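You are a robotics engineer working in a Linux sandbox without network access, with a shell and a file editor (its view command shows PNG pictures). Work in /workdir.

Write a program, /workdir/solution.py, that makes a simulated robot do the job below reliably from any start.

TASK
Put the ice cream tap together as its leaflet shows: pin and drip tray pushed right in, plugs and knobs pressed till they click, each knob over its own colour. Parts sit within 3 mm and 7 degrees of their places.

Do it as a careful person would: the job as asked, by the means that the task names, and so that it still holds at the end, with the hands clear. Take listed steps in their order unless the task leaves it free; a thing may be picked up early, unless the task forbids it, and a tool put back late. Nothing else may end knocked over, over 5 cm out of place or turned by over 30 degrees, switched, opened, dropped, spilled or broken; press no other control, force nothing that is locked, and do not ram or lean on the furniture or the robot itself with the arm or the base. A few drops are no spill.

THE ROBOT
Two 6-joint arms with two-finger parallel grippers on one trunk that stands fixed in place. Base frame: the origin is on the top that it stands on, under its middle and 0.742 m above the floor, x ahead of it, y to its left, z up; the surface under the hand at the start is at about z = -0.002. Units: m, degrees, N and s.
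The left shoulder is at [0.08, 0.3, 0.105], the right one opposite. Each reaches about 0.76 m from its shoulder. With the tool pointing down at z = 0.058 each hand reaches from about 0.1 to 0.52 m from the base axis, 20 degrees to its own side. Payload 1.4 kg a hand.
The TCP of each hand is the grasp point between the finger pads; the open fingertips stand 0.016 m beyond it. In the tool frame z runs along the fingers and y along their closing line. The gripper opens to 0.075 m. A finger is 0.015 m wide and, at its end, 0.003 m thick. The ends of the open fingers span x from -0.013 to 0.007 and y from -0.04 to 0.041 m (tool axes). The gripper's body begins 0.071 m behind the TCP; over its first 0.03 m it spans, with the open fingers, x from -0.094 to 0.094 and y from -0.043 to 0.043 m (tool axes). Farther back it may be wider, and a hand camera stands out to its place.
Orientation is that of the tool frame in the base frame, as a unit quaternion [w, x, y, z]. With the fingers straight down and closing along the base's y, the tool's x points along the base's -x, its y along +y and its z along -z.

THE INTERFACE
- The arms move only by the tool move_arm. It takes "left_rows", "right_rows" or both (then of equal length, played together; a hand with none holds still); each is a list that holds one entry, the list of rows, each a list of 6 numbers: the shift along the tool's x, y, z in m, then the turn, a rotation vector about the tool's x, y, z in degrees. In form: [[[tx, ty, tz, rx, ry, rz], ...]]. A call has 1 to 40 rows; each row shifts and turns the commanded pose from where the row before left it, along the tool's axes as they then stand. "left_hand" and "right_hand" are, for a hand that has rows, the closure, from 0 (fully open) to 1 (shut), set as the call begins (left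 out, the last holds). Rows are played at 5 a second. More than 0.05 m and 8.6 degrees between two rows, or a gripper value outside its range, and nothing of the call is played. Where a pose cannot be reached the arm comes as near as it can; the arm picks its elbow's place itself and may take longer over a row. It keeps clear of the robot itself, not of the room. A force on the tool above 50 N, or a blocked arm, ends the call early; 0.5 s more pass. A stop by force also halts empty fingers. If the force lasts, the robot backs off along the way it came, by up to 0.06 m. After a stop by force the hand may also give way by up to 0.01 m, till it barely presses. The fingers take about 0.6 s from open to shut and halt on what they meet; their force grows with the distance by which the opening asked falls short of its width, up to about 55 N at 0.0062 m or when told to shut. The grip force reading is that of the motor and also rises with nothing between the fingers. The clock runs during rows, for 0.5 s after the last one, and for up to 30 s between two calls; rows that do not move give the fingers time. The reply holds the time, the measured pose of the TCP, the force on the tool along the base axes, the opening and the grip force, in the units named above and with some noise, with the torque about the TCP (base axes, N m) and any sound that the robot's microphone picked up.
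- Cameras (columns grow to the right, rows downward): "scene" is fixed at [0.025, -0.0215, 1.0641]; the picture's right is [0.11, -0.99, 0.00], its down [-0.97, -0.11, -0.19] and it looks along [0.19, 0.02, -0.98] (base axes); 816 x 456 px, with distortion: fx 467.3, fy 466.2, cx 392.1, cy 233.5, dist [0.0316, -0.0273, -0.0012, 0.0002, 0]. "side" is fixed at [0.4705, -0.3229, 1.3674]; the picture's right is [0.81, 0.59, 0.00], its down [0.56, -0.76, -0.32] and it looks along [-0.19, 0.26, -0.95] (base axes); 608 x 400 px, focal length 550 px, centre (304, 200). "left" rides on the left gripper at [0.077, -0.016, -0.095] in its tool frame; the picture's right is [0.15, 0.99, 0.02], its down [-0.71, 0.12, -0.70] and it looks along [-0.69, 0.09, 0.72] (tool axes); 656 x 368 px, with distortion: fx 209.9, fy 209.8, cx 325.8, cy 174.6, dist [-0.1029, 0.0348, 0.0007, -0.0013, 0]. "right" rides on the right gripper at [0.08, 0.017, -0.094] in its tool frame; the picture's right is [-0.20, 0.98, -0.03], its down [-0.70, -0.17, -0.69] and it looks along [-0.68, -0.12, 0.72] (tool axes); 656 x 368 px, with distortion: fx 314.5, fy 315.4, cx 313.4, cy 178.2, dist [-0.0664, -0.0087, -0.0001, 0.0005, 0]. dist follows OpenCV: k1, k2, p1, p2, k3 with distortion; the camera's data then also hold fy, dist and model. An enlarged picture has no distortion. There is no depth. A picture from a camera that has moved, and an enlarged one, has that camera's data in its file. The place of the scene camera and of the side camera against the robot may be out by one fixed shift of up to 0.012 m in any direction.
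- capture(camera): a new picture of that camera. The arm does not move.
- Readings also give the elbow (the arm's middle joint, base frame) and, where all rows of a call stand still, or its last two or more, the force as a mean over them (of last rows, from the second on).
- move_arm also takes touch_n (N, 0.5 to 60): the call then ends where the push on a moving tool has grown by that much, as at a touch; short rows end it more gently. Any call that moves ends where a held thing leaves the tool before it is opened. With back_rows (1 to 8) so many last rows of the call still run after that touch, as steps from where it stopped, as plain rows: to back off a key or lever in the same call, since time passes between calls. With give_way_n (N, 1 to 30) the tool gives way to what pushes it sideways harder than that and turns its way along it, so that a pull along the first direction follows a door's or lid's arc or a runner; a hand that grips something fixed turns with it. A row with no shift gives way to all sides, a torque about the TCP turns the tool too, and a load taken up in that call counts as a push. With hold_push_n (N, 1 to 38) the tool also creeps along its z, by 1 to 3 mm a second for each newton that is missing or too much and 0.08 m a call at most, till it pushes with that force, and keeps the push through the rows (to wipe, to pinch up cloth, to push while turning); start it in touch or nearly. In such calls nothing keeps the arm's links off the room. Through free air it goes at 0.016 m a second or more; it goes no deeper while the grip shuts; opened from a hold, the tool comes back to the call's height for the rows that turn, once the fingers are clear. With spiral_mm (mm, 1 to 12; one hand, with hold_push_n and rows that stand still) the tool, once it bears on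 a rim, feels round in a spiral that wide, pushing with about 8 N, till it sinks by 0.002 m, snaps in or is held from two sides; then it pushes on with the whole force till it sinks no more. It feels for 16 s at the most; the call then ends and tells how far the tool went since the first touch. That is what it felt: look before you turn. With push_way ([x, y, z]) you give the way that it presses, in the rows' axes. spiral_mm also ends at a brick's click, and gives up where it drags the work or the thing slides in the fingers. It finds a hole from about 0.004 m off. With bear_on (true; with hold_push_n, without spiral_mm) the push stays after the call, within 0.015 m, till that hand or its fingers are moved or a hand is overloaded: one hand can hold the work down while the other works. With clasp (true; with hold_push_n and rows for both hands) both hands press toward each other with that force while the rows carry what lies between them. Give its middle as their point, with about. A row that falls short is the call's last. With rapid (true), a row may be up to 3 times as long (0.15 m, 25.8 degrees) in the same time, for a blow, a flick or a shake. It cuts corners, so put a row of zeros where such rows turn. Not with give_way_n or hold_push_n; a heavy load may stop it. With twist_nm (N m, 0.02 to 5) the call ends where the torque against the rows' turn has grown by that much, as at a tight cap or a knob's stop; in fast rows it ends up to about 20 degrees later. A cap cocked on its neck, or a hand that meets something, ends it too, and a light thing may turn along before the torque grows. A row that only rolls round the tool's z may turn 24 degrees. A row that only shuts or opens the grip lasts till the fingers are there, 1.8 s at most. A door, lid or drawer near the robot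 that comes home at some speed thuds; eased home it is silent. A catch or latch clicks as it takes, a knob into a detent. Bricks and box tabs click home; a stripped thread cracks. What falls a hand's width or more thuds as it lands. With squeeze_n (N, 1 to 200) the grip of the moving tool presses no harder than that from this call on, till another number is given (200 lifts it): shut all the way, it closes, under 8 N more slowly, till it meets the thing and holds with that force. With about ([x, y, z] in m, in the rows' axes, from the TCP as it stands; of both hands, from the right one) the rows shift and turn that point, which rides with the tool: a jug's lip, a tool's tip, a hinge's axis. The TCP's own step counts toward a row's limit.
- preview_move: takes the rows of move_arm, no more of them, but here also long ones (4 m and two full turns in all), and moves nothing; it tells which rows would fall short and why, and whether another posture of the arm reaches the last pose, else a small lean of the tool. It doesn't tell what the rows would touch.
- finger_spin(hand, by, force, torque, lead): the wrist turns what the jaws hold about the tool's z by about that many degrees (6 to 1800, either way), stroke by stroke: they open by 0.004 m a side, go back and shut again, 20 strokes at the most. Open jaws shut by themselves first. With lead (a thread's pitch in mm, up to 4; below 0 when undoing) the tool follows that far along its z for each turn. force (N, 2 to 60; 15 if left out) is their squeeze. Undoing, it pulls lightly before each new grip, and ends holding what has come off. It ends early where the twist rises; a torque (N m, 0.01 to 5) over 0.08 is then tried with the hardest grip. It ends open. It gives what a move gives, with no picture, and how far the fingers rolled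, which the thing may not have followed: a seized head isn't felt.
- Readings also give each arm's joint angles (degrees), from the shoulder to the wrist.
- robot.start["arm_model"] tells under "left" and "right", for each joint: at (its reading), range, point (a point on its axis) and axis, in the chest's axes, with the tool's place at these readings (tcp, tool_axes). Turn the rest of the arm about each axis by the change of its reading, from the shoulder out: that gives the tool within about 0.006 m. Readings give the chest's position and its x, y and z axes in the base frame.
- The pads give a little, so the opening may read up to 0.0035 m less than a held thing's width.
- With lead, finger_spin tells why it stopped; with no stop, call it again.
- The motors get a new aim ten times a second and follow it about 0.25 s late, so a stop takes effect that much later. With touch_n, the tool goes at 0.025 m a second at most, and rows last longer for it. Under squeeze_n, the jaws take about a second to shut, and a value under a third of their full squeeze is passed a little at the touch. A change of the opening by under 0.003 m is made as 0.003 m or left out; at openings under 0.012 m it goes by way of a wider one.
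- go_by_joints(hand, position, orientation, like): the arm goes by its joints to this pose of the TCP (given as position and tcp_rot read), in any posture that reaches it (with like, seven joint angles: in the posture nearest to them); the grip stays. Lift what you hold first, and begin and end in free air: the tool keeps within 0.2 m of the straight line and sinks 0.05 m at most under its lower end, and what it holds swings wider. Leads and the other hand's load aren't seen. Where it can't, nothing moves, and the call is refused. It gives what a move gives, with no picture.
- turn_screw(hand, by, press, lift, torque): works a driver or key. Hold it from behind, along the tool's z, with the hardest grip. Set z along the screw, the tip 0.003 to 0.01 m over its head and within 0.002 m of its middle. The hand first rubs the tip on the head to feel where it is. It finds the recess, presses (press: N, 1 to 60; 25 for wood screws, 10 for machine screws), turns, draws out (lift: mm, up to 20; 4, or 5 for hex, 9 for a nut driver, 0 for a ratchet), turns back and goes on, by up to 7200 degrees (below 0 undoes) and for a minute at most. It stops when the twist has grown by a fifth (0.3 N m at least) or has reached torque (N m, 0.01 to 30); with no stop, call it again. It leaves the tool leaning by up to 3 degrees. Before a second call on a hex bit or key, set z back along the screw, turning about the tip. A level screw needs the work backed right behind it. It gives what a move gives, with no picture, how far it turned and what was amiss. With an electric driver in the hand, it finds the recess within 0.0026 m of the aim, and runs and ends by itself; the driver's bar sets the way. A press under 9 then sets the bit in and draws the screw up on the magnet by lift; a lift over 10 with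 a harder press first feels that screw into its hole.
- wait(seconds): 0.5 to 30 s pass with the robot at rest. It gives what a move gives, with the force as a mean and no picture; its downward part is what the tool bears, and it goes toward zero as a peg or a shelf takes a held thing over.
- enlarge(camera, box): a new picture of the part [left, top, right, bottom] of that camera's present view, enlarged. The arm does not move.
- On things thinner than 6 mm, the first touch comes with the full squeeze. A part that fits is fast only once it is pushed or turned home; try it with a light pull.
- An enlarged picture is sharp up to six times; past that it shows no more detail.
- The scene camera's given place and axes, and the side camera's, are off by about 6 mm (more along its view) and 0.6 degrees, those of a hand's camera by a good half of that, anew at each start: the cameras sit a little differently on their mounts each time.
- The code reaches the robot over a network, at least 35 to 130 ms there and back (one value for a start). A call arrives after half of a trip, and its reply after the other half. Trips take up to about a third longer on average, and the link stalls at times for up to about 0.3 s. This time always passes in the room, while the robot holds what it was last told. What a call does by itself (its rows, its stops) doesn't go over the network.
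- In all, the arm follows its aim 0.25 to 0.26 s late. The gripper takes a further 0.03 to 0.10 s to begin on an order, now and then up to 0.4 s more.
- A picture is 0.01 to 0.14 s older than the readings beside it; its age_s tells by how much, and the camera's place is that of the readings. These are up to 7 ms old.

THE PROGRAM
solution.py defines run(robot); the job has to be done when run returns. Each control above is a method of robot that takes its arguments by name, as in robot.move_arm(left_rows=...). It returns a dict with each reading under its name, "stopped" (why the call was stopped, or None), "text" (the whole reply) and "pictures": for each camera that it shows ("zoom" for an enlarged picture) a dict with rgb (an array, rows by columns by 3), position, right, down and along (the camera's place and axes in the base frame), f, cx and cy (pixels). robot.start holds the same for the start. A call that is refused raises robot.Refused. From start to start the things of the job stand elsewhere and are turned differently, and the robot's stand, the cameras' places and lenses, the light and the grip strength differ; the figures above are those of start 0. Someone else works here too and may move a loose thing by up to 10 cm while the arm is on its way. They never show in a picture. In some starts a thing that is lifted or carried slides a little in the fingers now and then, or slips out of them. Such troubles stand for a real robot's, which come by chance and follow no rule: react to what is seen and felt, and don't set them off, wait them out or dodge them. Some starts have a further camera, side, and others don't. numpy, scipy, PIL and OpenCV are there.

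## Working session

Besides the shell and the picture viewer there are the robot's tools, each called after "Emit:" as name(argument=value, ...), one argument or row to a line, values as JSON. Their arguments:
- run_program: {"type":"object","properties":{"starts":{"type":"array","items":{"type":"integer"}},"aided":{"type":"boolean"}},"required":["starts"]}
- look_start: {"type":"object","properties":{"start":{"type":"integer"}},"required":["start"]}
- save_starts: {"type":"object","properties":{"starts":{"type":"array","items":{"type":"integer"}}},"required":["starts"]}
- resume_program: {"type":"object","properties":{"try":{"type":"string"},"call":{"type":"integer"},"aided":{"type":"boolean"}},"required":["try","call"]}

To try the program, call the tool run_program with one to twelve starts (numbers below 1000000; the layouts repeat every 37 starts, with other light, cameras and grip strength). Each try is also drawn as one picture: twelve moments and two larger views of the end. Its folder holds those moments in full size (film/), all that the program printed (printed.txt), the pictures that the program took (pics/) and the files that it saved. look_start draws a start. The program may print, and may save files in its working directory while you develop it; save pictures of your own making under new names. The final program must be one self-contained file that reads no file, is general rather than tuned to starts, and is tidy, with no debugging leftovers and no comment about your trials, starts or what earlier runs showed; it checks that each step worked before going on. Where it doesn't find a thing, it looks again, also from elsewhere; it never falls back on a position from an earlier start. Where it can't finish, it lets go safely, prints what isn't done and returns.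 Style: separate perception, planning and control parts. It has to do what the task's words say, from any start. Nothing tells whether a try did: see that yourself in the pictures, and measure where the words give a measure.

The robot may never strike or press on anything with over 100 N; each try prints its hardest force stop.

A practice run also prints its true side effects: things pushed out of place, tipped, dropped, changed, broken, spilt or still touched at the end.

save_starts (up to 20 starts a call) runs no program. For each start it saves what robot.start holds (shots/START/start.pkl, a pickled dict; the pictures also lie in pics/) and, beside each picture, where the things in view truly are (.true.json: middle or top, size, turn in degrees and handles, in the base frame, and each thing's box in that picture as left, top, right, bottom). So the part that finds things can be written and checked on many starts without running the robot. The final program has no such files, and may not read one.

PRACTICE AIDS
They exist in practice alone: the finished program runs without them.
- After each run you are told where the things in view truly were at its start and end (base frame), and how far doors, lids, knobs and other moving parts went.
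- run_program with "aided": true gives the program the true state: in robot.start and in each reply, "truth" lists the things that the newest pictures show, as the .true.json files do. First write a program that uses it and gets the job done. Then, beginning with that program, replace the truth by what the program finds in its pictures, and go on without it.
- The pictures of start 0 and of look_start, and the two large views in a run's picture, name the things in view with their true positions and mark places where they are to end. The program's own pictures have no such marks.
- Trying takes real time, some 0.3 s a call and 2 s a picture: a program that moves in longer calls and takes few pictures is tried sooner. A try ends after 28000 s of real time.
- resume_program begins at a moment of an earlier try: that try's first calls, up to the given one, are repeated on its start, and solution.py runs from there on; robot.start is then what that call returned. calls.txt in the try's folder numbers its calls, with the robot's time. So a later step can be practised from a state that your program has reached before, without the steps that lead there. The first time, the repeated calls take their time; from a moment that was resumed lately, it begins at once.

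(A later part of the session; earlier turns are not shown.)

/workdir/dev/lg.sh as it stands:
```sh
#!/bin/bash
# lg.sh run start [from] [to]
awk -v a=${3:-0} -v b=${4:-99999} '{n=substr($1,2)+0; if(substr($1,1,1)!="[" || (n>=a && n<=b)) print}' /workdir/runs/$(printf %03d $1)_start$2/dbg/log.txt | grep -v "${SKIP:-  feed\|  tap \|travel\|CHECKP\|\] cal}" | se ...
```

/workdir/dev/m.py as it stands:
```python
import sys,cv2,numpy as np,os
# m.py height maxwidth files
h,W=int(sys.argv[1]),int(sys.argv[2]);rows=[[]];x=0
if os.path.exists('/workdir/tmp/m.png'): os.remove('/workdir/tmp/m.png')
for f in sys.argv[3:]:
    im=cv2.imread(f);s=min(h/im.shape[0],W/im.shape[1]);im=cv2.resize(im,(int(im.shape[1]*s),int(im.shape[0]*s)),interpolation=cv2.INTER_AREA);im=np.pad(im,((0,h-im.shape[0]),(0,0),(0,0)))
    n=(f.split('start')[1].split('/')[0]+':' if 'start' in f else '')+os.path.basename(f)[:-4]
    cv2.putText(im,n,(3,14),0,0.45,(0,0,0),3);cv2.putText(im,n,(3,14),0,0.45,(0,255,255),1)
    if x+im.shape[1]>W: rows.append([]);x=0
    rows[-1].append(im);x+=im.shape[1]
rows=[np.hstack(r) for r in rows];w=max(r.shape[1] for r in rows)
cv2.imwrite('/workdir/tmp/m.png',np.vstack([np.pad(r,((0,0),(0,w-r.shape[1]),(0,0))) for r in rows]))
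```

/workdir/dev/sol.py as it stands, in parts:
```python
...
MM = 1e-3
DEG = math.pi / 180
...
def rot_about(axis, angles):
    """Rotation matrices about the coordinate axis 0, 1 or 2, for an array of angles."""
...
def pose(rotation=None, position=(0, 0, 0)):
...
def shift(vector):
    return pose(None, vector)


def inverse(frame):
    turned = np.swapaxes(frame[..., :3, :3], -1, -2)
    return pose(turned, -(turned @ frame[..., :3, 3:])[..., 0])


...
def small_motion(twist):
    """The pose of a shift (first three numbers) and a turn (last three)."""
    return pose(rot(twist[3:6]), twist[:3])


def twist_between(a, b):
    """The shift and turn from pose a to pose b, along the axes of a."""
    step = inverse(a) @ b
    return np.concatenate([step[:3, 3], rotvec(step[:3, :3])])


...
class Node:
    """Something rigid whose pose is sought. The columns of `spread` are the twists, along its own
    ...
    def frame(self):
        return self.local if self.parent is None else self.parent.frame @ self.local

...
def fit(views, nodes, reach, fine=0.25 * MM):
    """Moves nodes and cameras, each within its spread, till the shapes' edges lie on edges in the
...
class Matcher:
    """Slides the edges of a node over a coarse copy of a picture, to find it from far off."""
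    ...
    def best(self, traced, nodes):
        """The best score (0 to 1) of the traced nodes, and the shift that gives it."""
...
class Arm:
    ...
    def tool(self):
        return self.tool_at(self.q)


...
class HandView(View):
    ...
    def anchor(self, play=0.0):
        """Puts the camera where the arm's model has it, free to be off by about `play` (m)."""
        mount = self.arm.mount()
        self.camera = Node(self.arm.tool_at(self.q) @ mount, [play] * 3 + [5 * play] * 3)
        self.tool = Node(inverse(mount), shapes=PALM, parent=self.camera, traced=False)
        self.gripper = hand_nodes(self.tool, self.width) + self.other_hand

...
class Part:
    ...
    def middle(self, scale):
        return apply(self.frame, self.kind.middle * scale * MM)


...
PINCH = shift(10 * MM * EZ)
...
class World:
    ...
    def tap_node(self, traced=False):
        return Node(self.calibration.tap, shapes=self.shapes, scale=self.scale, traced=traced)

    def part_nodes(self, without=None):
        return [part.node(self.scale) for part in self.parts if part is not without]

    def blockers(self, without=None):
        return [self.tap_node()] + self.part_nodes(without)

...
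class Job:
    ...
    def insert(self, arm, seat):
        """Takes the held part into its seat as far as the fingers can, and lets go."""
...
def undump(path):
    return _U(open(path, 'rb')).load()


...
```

View /workdir/tmp/m.png

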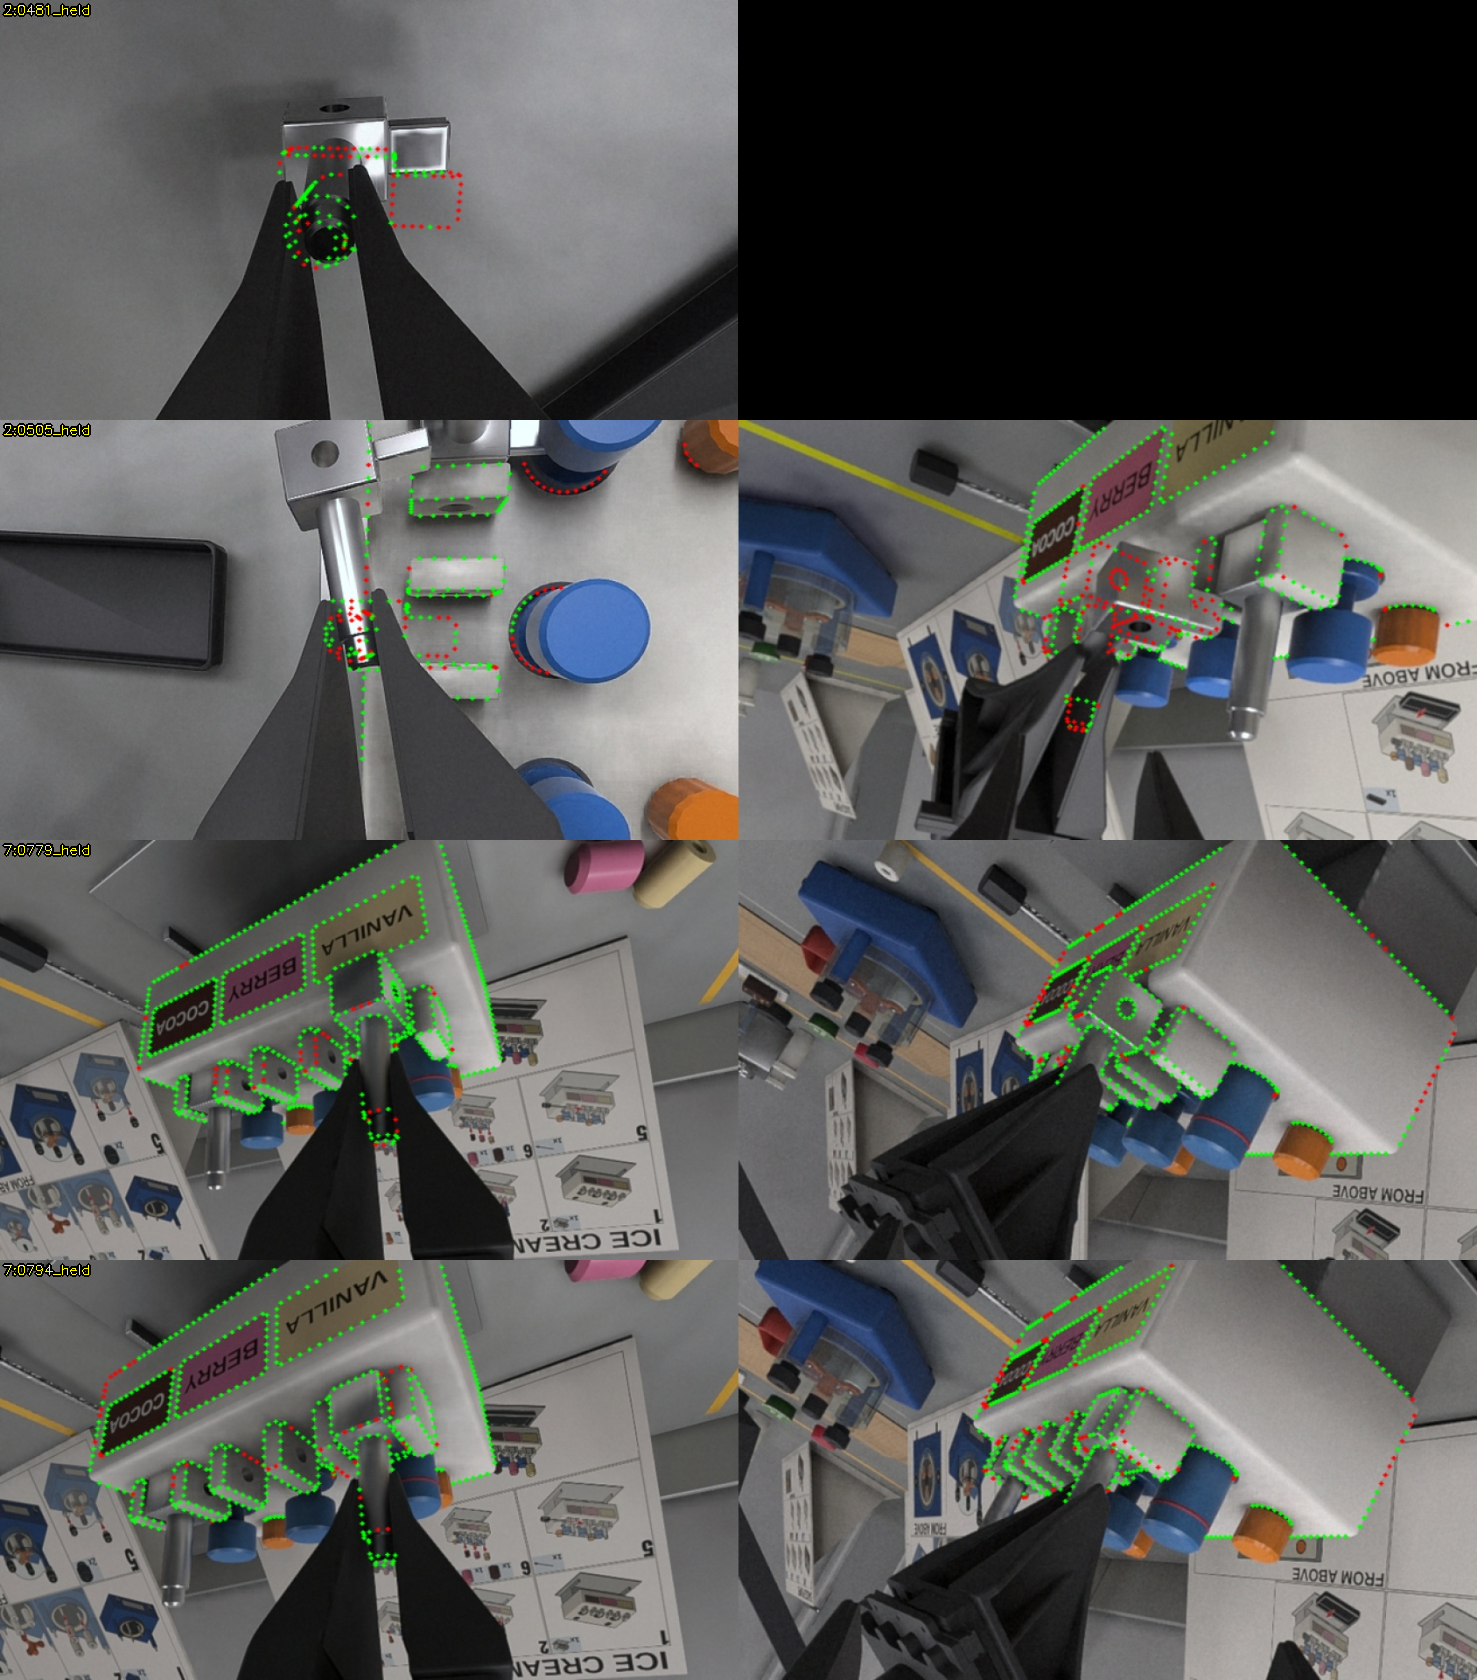

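```bash
cd /workdir; SKIP='CHECKP\|  tap\|  feed' dev/lg.sh 20 7 239 426 | cut -c1-150; SKIP='CHECKP\|  tap\|  feed' dev/lg.sh 20 2 466 474; python3 dev/m.py 300 1700 runs/020_start7/dbg/0{2[45],3[3-9]}*_{rec,held}.jpg runs/020_start2/dbg/047*rec.jpg
```

```text
[239 490s] seated 0.59 63 [-0.739 0.631 0.261]
[239 490s] transfer valve [0. 55. 62.6] left 3.6 lean -80 (66, ([0.128, 0.08 , -0.004]), 0.028022453017316342, 0.005)
[241 497s] travel left [0, 3, 2] [-74. 13. 8. 64. -10. 88.] lack [0.1 0.3 -0.4 0.2 -0.2 -0.2]
[242 497s] recognise valve 0.69 1 [0.179 -0.011 0.011] (0.69, ([-0.4, 0.1, 1. , 0. , -0. , -0. ]))
[253 510s] picked valve miss 4.0 width 27.0
[256 512s] held 0.67 85 [1.1 0.2 0.2 0.1 -0.3 0.9]
[258 519s] !! move_arm {'left hand out of reach, approached as far as the arm can': 'row 21 (row 21: the arm would meet the other arm; short by 0.003 
[258 519s] SETBACK the left arm did not get where it was sent
[259 520s] !! move_arm {'left hand out of reach, approached as far as the arm can': 'row 1 (row 1: the arm would meet the other arm; short by 0.005 m 
[260 521s] renewed [-0.36 -0.27 0.2 -0.15 -0.08 -0.09]
[262 528s] travel left [0, 4, 2] [-84. 28. -8. 64. -9. 78.] lack [0.2 0.3 -0.4 0.3 -0. 0.4]
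[263 528s] held 0.7 85 [0. -0. 0.1 -0. -0.2 -0.2]
[279 553s] travel left [5, 2, 0] [25. -25. 0. 75. 0. 0.] lack [0. -0.4 1. -0.6 1.2 -0.9]
[281 558s] travel right [2, 1, 0] [-25. -25. 0. 75. -0. -0.] lack [-1.1 -0.1 0.3 0.8 0.6 -1.1]
[282 563s] travel left [0, 1, 0] [3. -20. 14. 84. 20. 90.] lack [0.2 0.5 0.2 0.7 0.6 0.5]
[284 565s] travel left [0, 1, 0] [-24. -20. 14. 84. 20. 90.] lack [-0.3 -0. 0.2 -0.1 0.4 0.1]
[286 568s] travel left [0, 1, 0] [-51. -20. 14. 84. 20. 90.] lack [0.1 -0.1 0.5 -0.1 0.3 0.4]
[288 570s] travel left [0, 1, 0] [-78. -20. 14. 84. 20. 90.] lack [-0. -0.2 0.4 0.1 0.2 0.5]
[290 578s] travel left [0, 1, 0] [-59. 8. -14. 84. -20. -90.] lack [0.5 0.6 -0.7 0.2 -0.3 -0.6]
[292 580s] travel left [0, 1, 0] [-34. 8. -14. 84. -20. -90.] lack [0.6 0.6 -0.3 0.1 -0.2 -0.5]
[294 583s] travel left [0, 1, 0] [-9. 8. -14. 84. -20. -90.] lack [0.5 0.2 0.1 0.1 -0.1 -0.7]
[296 585s] travel left [0, 1, 0] [16. 8. -14. 84. -20. -90.] lack [0.8 -0.6 1.3 -0.5 0. -0.3]
[298 588s] travel left [0, 1, 0] [41. 8. -14. 84. -20. -90.] lack [0.9 -1. 1.3 -0.5 0. -0.2]
[300 593s] travel left [0, 1, 0] [25. -25. 0. 75. 0. 0.] lack [0.2 -0.1 0.1 -0.3 0.4 0.5]
[301 598s] travel right [0, 1, 0] [-3. -20. 14. 84. -20. -90.] lack [0.1 0.4 0.7 0.6 -0.7 -0.7]
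[303 600s] travel right [0, 1, 0] [24. -20. 14. 84. -20. -90.] lack [0.2 0.6 0. 0.5 -0.5 -0.3]
[305 603s] travel right [0, 1, 0] [51. -20. 14. 84. -20. -90.] lack [0.2 0.3 0. 0.6 -0.5 -0.1]
[307 605s] travel right [0, 1, 0] [78. -20. 14. 84. -20. -90.] lack [0.6 0.6 -0. 0.7 -0.7 0.1]
[309 613s] travel right [0, 1, 0] [59. 8. -14. 84. 20. 90.] lack [-0.3 0.7 -0.4 0.4 0.5 0.6]
[311 616s] travel right [0, 1, 0] [34. 8. -14. 84. 20. 90.] lack [0.2 0.4 -0.2 0.1 0.1 0.4]
[313 618s] travel right [0, 1, 0] [9. 8. -14. 84. 20. 90.] lack [-0.4 0.2 -0. 0.4 0.2 -0.1]
[315 620s] travel right [0, 1, 0] [-16. 8. -14. 84. 20. 90.] lack [-0.6 0. -0.1 0.6 0.6 -0.3]
[317 623s] travel right [0, 1, 0] [-41. 8. -14. 84. 20. 90.] lack [-0.6 0.1 -0.2 0.7 0.4 -0.3]
[319 628s] travel right [0, 1, 0] [-25. -25. 0. 75. -0. -0.] lack [-0. -0.1 0.4 0.1 -0.6 -0.8]
[320 634s] travel left [0, 1, 0] [-18. 33. -31. 62. -41. -73.] lack [0.1 0.2 0.1 -0.6 -0.4 -0.4]
[322 638s] travel left [0, 1, 0] [25. -25. 0. 75. 0. 0.] lack [1. -0. 0.2 0.7 0.5 0.7]
[323 643s] travel right [0, 1, 0] [-2. 25. -26. 80. 41. 69.] lack [0. 0.9 -0.6 0.6 0.5 0.2]
[325 647s] travel right [0, 1, 0] [-25. -25. 0. 75. -0. -0.] lack [-0.5 0.2 -0.2 0.4 -0.2 -0.9]
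[325 647s] cal [0.417 -0.11 -0.003 0.208 1.077] [0.7 -0. 0.2 1.3 -0.2 0.1 0.6 -0. -0.1 -0.2 0.3 0.1 0. 0.2 -0.2 0.5 0.7 1.2 0.3 0. -0.1 0.6 -0.3 0.3 0
[326 652s] travel left [0, 1, 0] [-33. 29. -30. 52. -35. -20.] lack [0.4 0.8 -0.6 -0.3 -0.6 -0.2]
[327 657s] travel right [0, 1, 0] [3. -6. 8. 62. 32. -4.] lack [0.1 0.5 0.5 0. 0.3 -0.5]
[329 657s] seated 0.62 76 [-0.582 0.048 0.317]
[329 657s] checked valve True True True
[331 657s] seated 0.65 74 [-0.524 0.054 0.316]
[331 657s] checked valve True True True
[331 657s] stock [('valve', 0.66), ('valve', 0.73), ('drip ', 0.87), ('valve', 0.42), ('plug', 0.74), ('plug', 0.65), ('vanil', 0.64), ('berry', 0.61)
[332 691s] travel right [0, 1, 0] [60. -13. 23. 76. 11. -15.] lack [0.6 0.1 0.3 0.7 -0.8 -0.2]
[334 696s] travel right [0, 1, 0] [66. -2. 14. 81. 0. 106.] lack [-0.1 0.8 -0.5 0.6 -0.4 0.3]
[335 696s] recognise valve 0.66 1 [0.128 -0.092 0.011] (0.31, ([0.2, -0.4, 108.7, -179.6, 0. , 0. ]))
[336 701s] travel left [0, 1, 0] [-20. 13. -2. 73. -25. 0.] lack [1.1 -0.3 0.4 0.7 0.5 1. ]
[338 705s] travel right [0, 1, 0] [-25. -25. 0. 75. -0. -0.] lack [-0.9 0.7 -0.7 -0.2 0.5 -1.1]
[339 710s] travel left [0, 1, 0] [-56. 10. -3. 79. 24. -99.] lack [0.1 -0.6 -0.1 0.5 0.9 -0.4]
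[340 710s] recognise lever 0.73 0 [0.309 0.087 0.01 ] (0.73, ([-0.4, 1.9, 0.1, 0.1, -0. , -2.2]))
[340 710s] transfer valve [0. 55. 62.6] left 3.5 lean -50 None
[342 723s] travel left [0, 4, 2] [-64. 32. -9. 71. -39. 102.] lack [0.2 -0.2 0.2 -0. -0.1 -0.5]
[343 723s] recognise valve 0.64 1 [0.129 -0.09 0.012] (0.59, ([-0.7, 1.6, 94.7, 179.7, -0. , -0.3]))
[343 723s] transfer valve [0. 55. 62.6] right 4.9 lean -50 (1, ([0.122, -0.03 , -0.003]), 0.028002949173069346, 0.01)
[345 735s] travel left [5, 1, 0] [25. -25. 0. 75. 0. 0.] lack [1.3 -0.1 0.2 -0.1 0.1 0.1]
[347 740s] travel right [0, 3, 2] [103. -21. 48. 57. -38. 86.] lack [0. 0.3 -0.1 0. -0.1 -0.2]
[348 740s] recognise valve 0.69 1 [0.129 -0.092 0.012] (0.69, ([-0.1, 1.5, 0.6, 0.2, -0.1, -0. ]))
[357 751s] picked valve miss 2.4 width 27.3
[360 753s] held 0.61 74 [-0.1 -0.1 0.3 0.8 -0.1 1.1]
[363 762s] travel right [5, 5, 2] [38. 4. 32. 66. 51. 72.] lack [-0.2 0.3 0.1 0.3 0.1 -0.3]
[364 762s] held 0.47 73 [0.1 -0. -0.3 -0.2 0.3 -0.3]
[375 774s] transfer valve [0. 55. 62.6] right 0.9 lean 30 None
[377 781s] travel right [3, 2, 0] [83. -21. 32. 52. -13. 30.] lack [0.2 -0.2 0.1 -0.1 -0.5 -0.6]
[378 781s] recognise valve 0.68 0 [0.124 -0.026 0.044] (0.62, ([-0.6, -3.8, -2.2, -0.5, 0.2, -141.2]))
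[384 788s] picked valve miss 1.1 width 26.7
[387 791s] held 0.58 95 [-0. -0. -0.5 0.7 -0.1 -0.4]
[390 798s] travel right [5, 1, 2] [37. 22. -33. 73. -10. 25.] lack [0.1 -1.2 0.9 -0.7 0.1 -0.1]
[391 804s] travel left [0, 1, 0] [-16. 6. -11. 69. -46. 85.] lack [0.1 0.8 -0.8 0.1 -0.2 0.7]
[393 804s] held 0.43 137 [0.1 0.2 0.1 -0. 0. -0. ]
[393 804s] offset [61.779 1.261 1.182]
[397 809s] settled 0.6
[399 809s] held 0.38 137 [-0. 0.1 0. 0.1 0.1 -0.1]
[399 809s] offset [55.189 0.995 0.413]
[418 828s] held 0.25 51 [0.2 -0.1 -0.3 -0. -0.5 0. ]
[418 828s] offset [-0.344 1.1 0.158]
[425 834s] seated 0.37 65 [-0.38 0.041 0.285]
[425 834s] transfer plug [40. 55. 92.3] left 7.5 lean -100 (1, ([0.164, 0.096, 0.005]), 0.0232527258671554, 0.01)
[469 726s] seated 0.63 112 [0.589 0.414 0.104]
[469 726s] transfer lever [-33. 0. 114.6] right 3.8 lean -15 None
[471 732s] travel right [0, 3, 2] [53. -2. 31. 78. 3. 7.] lack [-0.1 -0.3 0.7 -0.4 0. -0. ]
[472 732s] recognise lever 0.75 0 [0.14 -0.177 0.002] (0.75, ([0.4, -1.1, -0.1, 0.1, 0.1, -0.3]))
```

View /workdir/tmp/m.png

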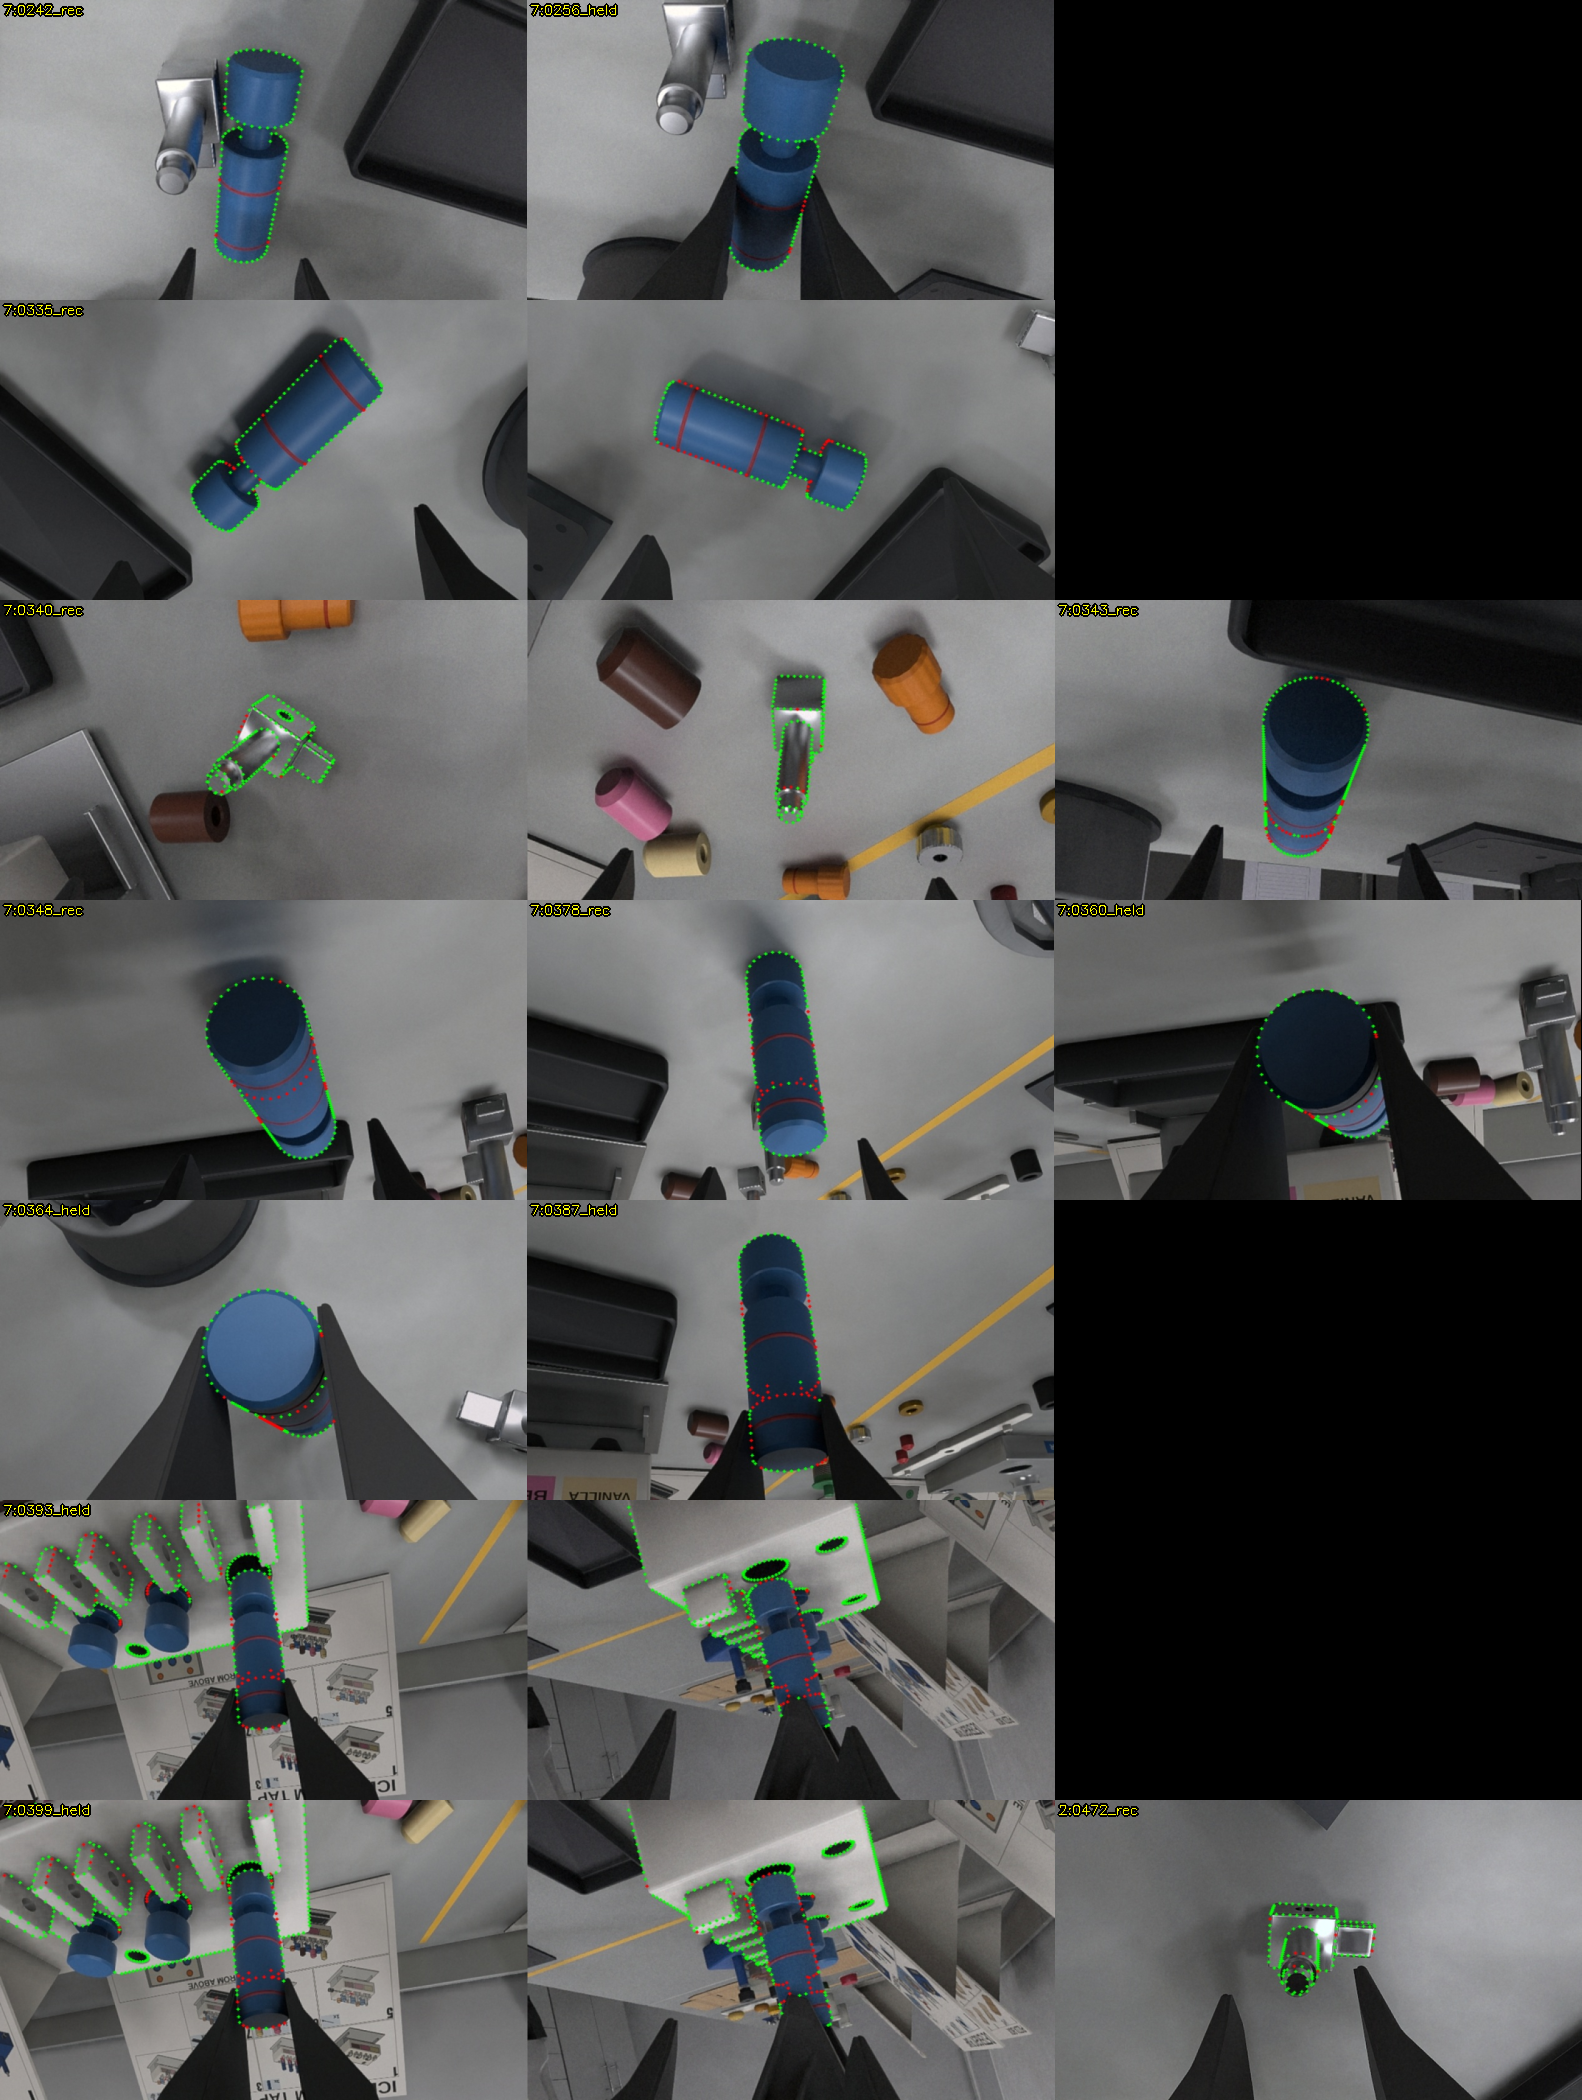

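```bash
cd /workdir && sed -n '/^class Part/,/^class Overview/p' src/f_table.py | head -90; grep -n "^def \|^class \|    def " src/f_table.py src/a_geometry.py
```

```text
class Part:
    """A part of the tap: on the table, in a hand or in its seat."""

    def __init__(self, kind, frame, rest=0, support=1.0):
        self.kind, self.frame, self.rest, self.support = kind, frame, rest, support
        self.seat, self.in_hand = None, None

    def node(self, scale, spread=None):
        return Node(self.frame, spread, self.kind.shapes, scale, traced=spread is not None)

    def skin(self, scale):
        return apply(self.frame, self.kind.skin * scale * MM)

    def middle(self, scale):
        return apply(self.frame, self.kind.middle * scale * MM)


def find_boards(points, table, facing):
    """The boards (leaflets) that lean back about that way: the lower and upper corners of each."""
    boards = []
    headings, slopes = np.meshgrid(facing + np.arange(-15, 16, 1.0) * DEG, np.arange(56, 76, 2.5) * DEG)
    normals = (ring(headings) - EZ / np.tan(slopes)[..., None]).reshape(-1, 3)
    points = points - table * EZ
    for _ in range(7):
        high = points[points[:, 2] > 0.02]
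        votes = np.array([np.bincount(np.clip(high @ n / 0.004, 0, 249).astype(int), minlength=250) for n in normals])
        votes[:, [0, -1]] = 0
        best, offset = np.unravel_index(ndimage.uniform_filter1d(votes * 1.0, 3).argmax(), votes.shape)
        back, slope, offset = level(headings.flat[best]), math.tan(slopes.flat[best]), (offset + 0.5) * 0.004
        along, behind = np.cross(EZ, back), points @ normals[best] - offset
        strips = np.round(points @ along / 0.005).astype(int) + 300
        counts = np.bincount(strips[(np.abs(behind) < 0.008) & (points[:, 2] > 0.035)], minlength=600)
        runs, _ = ndimage.label(ndimage.binary_closing(ndimage.binary_opening(counts >= 5, [1] * 2), [1] * 10))
        run = np.flatnonzero(runs == np.bincount(runs, counts * (runs > 0)).argmax())
        within = (strips >= run[0] - 3) & (strips <= run[-1] + 3)
        on_it = points[within & (np.abs(behind) < 0.008), 2]
        if runs.any() and (on_it > 0.06).sum() > 60 and ((on_it > 0.02) & (on_it < 0.06)).sum() > 60 and len(run) > 24:
            ends = (run[[0, -1]] + [-301, -299]) * 0.005
            far = int(ends.sum() > 0)
            ends[far] += (2 * far - 1) * max(LEAFLET_WIDTH - np.ptp(ends), 0)
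            boards.append(np.array([[back * (offset + z / slope) + along * end + EZ * (table + z) for end in ends]
                                    for z in (0, LEAFLET_HEIGHT)]))
            points = points[~within | (behind < -0.02)]
        else:
            points = points[~within | (np.abs(behind) > 0.008)]
    return boards


class Overview:
src/f_table.py:11:def cell_of(points):
src/f_table.py:16:def place_of(cells, height):
src/f_table.py:21:def disc(radius):
src/f_table.py:26:def footprint(points, margin=0.0):
src/f_table.py:33:def from_above(view, image, height):
src/f_table.py:42:class Part:
src/f_table.py:45:    def __init__(self, kind, frame, rest=0, support=1.0):
src/f_table.py:49:    def node(self, scale, spread=None):
src/f_table.py:52:    def skin(self, scale):
src/f_table.py:55:    def middle(self, scale):
src/f_table.py:59:def find_boards(points, table, facing):
src/f_table.py:90:class Overview:
src/f_table.py:93:    def __init__(self, views, tap, table):
src/f_table.py:111:    def unblocked(self, view, small):
src/f_table.py:118:    def plain_grey(small):
src/f_table.py:124:    def count(self, images, height):
src/f_table.py:127:    def sweep(self):
src/f_table.py:148:    def hull(self, tables):
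src/f_table.py:155:    def heights(self, explained):
src/f_table.py:176:    def glitter(small):
src/f_table.py:181:    def share(self, test, heights):
src/f_table.py:186:    def leads(self, kind, taken):
src/f_table.py:203:def resting_spread(frame, slide, turn, sink=1.0 * MM, tilt=0.5 * DEG):
src/f_table.py:208:def open_views(views, point, radius, blockers):
src/f_table.py:219:def match_part(kind, views, place, radius, scale, blockers, rests):
src/f_table.py:241:def refine_part(part, views, scale, blockers, reach):
src/f_table.py:251:def find_parts(overview, kind, wanted, scale, taken, rests):
src/a_geometry.py:25:def unit(v):
src/a_geometry.py:30:def norm(v):
src/a_geometry.py:34:def wrap(angle):
src/a_geometry.py:38:def angle_between(a, b):
src/a_geometry.py:42:def rot(vector):
src/a_geometry.py:47:def rotvec(matrix):
src/a_geometry.py:51:def rot_about(axis, angles):
src/a_geometry.py:63:def rot_between(a, b):
src/a_geometry.py:68:def pose(rotation=None, position=(0, 0, 0)):
src/a_geometry.py:78:def shift(vector):
src/a_geometry.py:82:def inverse(frame):
src/a_geometry.py:87:def apply(frame, points):
src/a_geometry.py:91:def apply_each(frames, points):
src/a_geometry.py:95:def spin(angles):
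src/a_geometry.py:99:def corners(low, high):
src/a_geometry.py:103:def small_motion(twist):
src/a_geometry.py:108:def twist_between(a, b):
src/a_geometry.py:114:def blend(a, b, share):
src/a_geometry.py:118:def turned_about(frame, rotation, point):
src/a_geometry.py:122:def heading(direction):
src/a_geometry.py:126:def level(angle):
src/a_geometry.py:130:def tool_axes(facing, lean):
src/a_geometry.py:136:class Kinematics:
src/a_geometry.py:141:    def __init__(self, model, chest):
src/a_geometry.py:161:    def chain(self, q):
src/a_geometry.py:178:    def forward(self, q):
src/a_geometry.py:181:    def jacobian(self, q):
src/a_geometry.py:185:    def posture(self, readings, tool):
src/a_geometry.py:193:    def solve(self, tools, offsets=0.0):
```

```bash
cd /workdir && cat > tmp/a.py <<'E'
import sys;sys.path.insert(0,'/workdir/dev')
from sol import *
import sol,time
for n in ('0481','0488','0497','0505','0513'):
    w,a,k=undump(f'runs/020_start2/dbg/{n}_watch_held.pkl');views=a[0];arm=views[0].arm;part=arm.held
    t=time.time();res=[]
    for v in views: v.anchor()
    m=Matcher(views[0],part.middle(w.scale),0.008,0.06,0.7*MM)
    for tilt in np.arange(-80,81,5):
        grip=Node(PINCH@pose(rot_about(1,tilt*DEG)),parent=views[0].tool)
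        held=Node(inverse(PINCH)@part.in_hand,None,part.kind.shapes,w.scale,parent=grip)
        s,mv=m.best([held],[held]+w.blockers(part));res.append((s,tilt,mv))
    res.sort(key=lambda r:-r[0]);print(n,round(time.time()-t,2),[(round(s,2),int(t),(mv@views[0].tool.frame[:3,:3]/MM).round(1)) for s,t,mv in res[:4]])
    for s,tilt,mv in res[:3]:
        for v in views: v.anchor(.5*MM*(len(views)>1))
        spread=np.array([4 * MM, 0.7 * MM, 4 * MM, 2 * DEG, 8 * DEG, 2 * DEG])
        grip=Node(shift(mv@views[0].tool.frame[:3,:3]*[1,0,1])@PINCH@pose(rot_about(1,tilt*DEG)),spread,parent=views[0].tool)
        held=Node(inverse(PINCH)@part.in_hand,[0,0,0,0,0,10*DEG],part.kind.shapes,w.scale,parent=grip);held.shaded=True
        fit(views,[held,w.tap_node(len(views)>1)]+w.part_nodes(part),3*MM)
        print('   ',round(held.support,2),held.points,(twist_between(PINCH,grip.local)/[MM,MM,MM,DEG,DEG,DEG]).round(1))
E
python3 tmp/a.py
```

```text
0481 0.2 [(0.49, -5, array([3.7, 1.6, 4. ])), (0.48, 0, array([2.4, 0.6, 2.5])), (0.47, -10, array([1. , 0.2, 1. ])), (0.47, 5, array([0.8, 0.9, 1. ]))]
    0.26 111 [ 2.3  0.   5.4 -0.4 -5.  -0.2]
    0.32 114 [ 2.2 -0.1  3.6  0.3 -0.7 -0. ]
    0.34 107 [  0.7  -0.3   1.4   0.6 -10.9   0.3]
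0488 0.19 [(0.7, 10, array([2.5, 2. , 3. ])), (0.63, 15, array([0.6, 1.6, 1. ])), (0.63, 5, array([4.7, 1.8, 5. ])), (0.62, 20, array([-1.5,  1.8, -0.9]))]
    0.27 180 [ 2.8  0.4  2.9  0.2 10.2  0.1]
    0.27 177 [ 1.1 -0.2  1.3 -0.2 13.6 -0.2]
    0.26 184 [ 3.7 -0.1  6.3 -0.3  4.7 -0.3]
0497 0.19 [(0.66, 25, array([4.4, 1. , 4.4])), (0.62, 20, array([6. , 0.7, 5.9])), (0.58, 30, array([1.6, 1.8, 2. ])), (0.55, 35, array([-0.4,  1.4,  0.1]))]
    0.3 190 [ 4.   0.2  3.5  0.4 25.9  0.1]
    0.27 208 [ 6.6 -0.3  5.6  0.2 18.6  0.1]
    0.3 197 [ 1.9  0.1  3.4 -0.7 28.8 -0.3]
0505 0.2 [(0.43, 30, array([4.3, 3.1, 5. ])), (0.43, 35, array([4.9, 4.7, 6. ])), (0.41, 40, array([2. , 4. , 3.1])), (0.39, -10, array([ 6.2, -0. ,  5.9]))]
    0.23 186 [ 4.3  0.   5.4 -0.6 31.2 -0.1]
    0.22 186 [ 4.9  0.1  6.4  0.1 35.2  0.2]
    0.18 182 [ 2.4 -0.   2.6 -0.6 41.7 -0.1]
0513 0.18 [(0.38, 15, array([ 1.7, -8.2, -0.8])), (0.34, 20, array([-0.2, -8.7, -2.8])), (0.32, 0, array([-3.3, -2.9, -4. ])), (0.3, -20, array([2. , 4. , 3.1]))]
    0.17 108 [ 1.7  0.2  0.2  0.  14.6 -0. ]
    0.14 107 [ 0.   0.1 -2.  -0.4 17.9 -0.1]
    0.35 99 [-3.4 -0.6 -2.8  0.6 -0.3  0.6]
```

```bash
cd /workdir && sed -n '203,263p' src/f_table.py; cat > tmp/a.py <<'E'
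import sys;sys.path.insert(0,'/workdir/dev')
from sol import *
import sol,time
rng=np.random.default_rng(0)
w,a,k=undump(f'runs/020_start2/dbg/0481_watch_held.pkl');ih=a[0][0].arm.held.in_hand
for n in ('0481','0488'):
    w,a,k=undump(f'runs/020_start2/dbg/{n}_watch_held.pkl');views=a[0];arm=views[0].arm;part=arm.held
    res=[]
    for i in range(60):
        for v in views: v.anchor(.5*MM*(len(views)>1))
        spread=np.array([5 * MM, 1 * MM, 5 * MM, 4 * DEG, 10 * DEG, 4 * DEG])
        grip=Node(PINCH@small_motion(rng.normal(0,spread)),spread,parent=views[0].tool)
        held=Node(inverse(PINCH)@ih,[0,0,0,0,0,10*DEG],part.kind.shapes,w.scale,parent=grip);held.shaded=True
        fit(views,[held,w.tap_node(len(views)>1)]+w.part_nodes(part),3*MM)
        res.append((round(held.support,2),held.points,(twist_between(PINCH,grip.local)/[MM,MM,MM,DEG,DEG,DEG]).round(1),held.state*10))
    for r in sorted(res,key=lambda r:-r[0])[:4]: print(n,r)
E
python3 tmp/a.py; sed -n '477,480p' runs/020_start2/dbg/calls.txt | sed 's/.*right_position: \([^|]*\).*right_force: \([^|]*\).*right_width: \([^|]*\).*right_finger_force: \([^|]*\).*/\1 \2 \3 \4/' | cut -c1-200
```

```text
def resting_spread(frame, slide, turn, sink=1.0 * MM, tilt=0.5 * DEG):
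    """The spread of a part that may slide and turn on the table."""
    return np.kron(np.eye(2), frame[:3, :3].T) @ np.diag([slide, slide, sink, tilt, tilt, turn])


def open_views(views, point, radius, blockers):
    """The views that show most of a ball, the sharpest first."""
    points, rated = point + np.vstack([ring(np.arange(8) * math.pi / 4), 0 * EZ]) * radius, []
    for view in views:
        eye = view.camera.frame[:3, 3]
        shown = view.shows(view.project(points)) & (first_hit(view.gripper + blockers, eye, points - eye) > 1)
        if shown.mean() > 0.6:
            rated.append((shown.mean() ** 3 * view.focal / norm(point - eye), view))
    return [view for _, view in sorted(rated, key=lambda pair: -pair[0])]


def match_part(kind, views, place, radius, scale, blockers, rests):
    """The part of this kind that best explains the views near a place on the table."""
    middle = kind.resting(0, place, 0, scale) @ shift(kind.middle * scale * MM)
    radius, reach = (radius + 0.025, 10 * MM) if kind is TRAY else (radius, 3 * MM)
    matchers = [Matcher(view, middle[:3, 3], radius, 1.3 * kind.radius * MM, 1.2 * MM) for view in views]
    guesses = []
    for rest in rests:
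        for yaw in kind.yaws(rest, min(15 * DEG, 6 / kind.radius)):
            node = Node(kind.resting(rest, place, yaw, scale), shapes=kind.shapes, scale=scale)
            found = [matcher.best([node], [node] + blockers) for matcher in matchers]
            guesses.append((sum(score for score, _ in found), rest, node.frame, found))
    best = None
    for _, rest, frame, found in sorted(guesses, key=lambda guess: -guess[0])[:4]:
        centre = apply(frame, kind.middle * scale * MM)
        view, (_, move) = max(zip(views, found), key=lambda pair: pair[1][0])
        frame = shift(view.on_level(view.project(centre + move), centre[2]) - centre) @ frame
        part = refine_part(Part(kind, frame, rest), views, scale, blockers, reach)
        if best is None or part.support > best.support:
            best = part
    return best


def refine_part(part, views, scale, blockers, reach):
    node = part.node(scale, resting_spread(part.frame, 10 * MM, 20 * DEG))
    for view in views:
        view.anchor(0.8 * MM if len(views) > 1 else 0.0)
    fit(views, [node] + blockers, reach, 0.4 * MM)
    for view in views:
        view.anchor()
    return Part(part.kind, node.frame, part.rest, node.support)


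def find_parts(overview, kind, wanted, scale, taken, rests):
    """Parts of a kind outside the places that are taken, the surest first."""
    found, tried = [], taken.copy()
    for place in overview.leads(kind, taken)[:wanted + 17]:
        views = open_views(overview.views, place + 0.012 * EZ, min(kind.radius, 40) * MM, overview.blockers)[:3]
        if len(views) >= 2 and not tried[cell_of(place)]:
            part = match_part(kind, views, place, (12 + 0.15 * kind.radius) * MM, scale, overview.blockers, rests)
            if part.support > 0.3 and tried[cell_of(apply(part.frame, kind.cover * scale * MM))].mean() < 0.2:
                found.append(part)
                tried |= footprint(part.skin(scale), 4 * MM)
        if sum(part.support > 0.5 for part in found) >= wanted:
            break
    return sorted(found, key=lambda part: -part.support)
0481 (0.64, 108, array([-5.4,  0. , 15.4,  1.9,  1. , -5.5]), array([0.327]))
0481 (0.51, 120, array([-5.4, -0.7, 15.1, -0.6,  1.4, -1.4]), array([4.567]))
0481 (0.4, 108, array([ 1. ,  1.3,  2.7,  4.1, -7. ,  1.7]), array([-4.914]))
0481 (0.4, 98, array([ -3.4,   0.1,   5.7,   4.8, -13.6,   4.9]), array([3.184]))
0488 (0.34, 201, array([ 3.6, -0.4, -1.7, -2.2,  1.8, -0.2]), array([3.998]))
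0488 (0.31, 177, array([-4. ,  0.8, -2.1,  3.2, 12.6, -0.1]), array([-2.687]))
0488 (0.3, 148, array([ -3.7,   1.2,  -1.5,   4.4, -13.5,  -7.5]), array([1.612]))
0488 (0.3, 168, array([-2.8, -0.1,  7.3,  0.2, -8. ,  0.2]), array([2.772]))
[0.1316, -0.1789, 0.0453]  [-0.5, 0.8, 1.1]  0.0321  0.0 
[0.1315, -0.1789, 0.0453]  [0.8, 0.4, 1.8]  0.0105  51.2 
[0.1333, -0.178, 0.064]  [0.6, 0.6, -2.8]  0.0105  50.9 
[0.1333, -0.179, 0.0851]  [-0.4, -0.2, -1.3]  0.0105  51.1 
```

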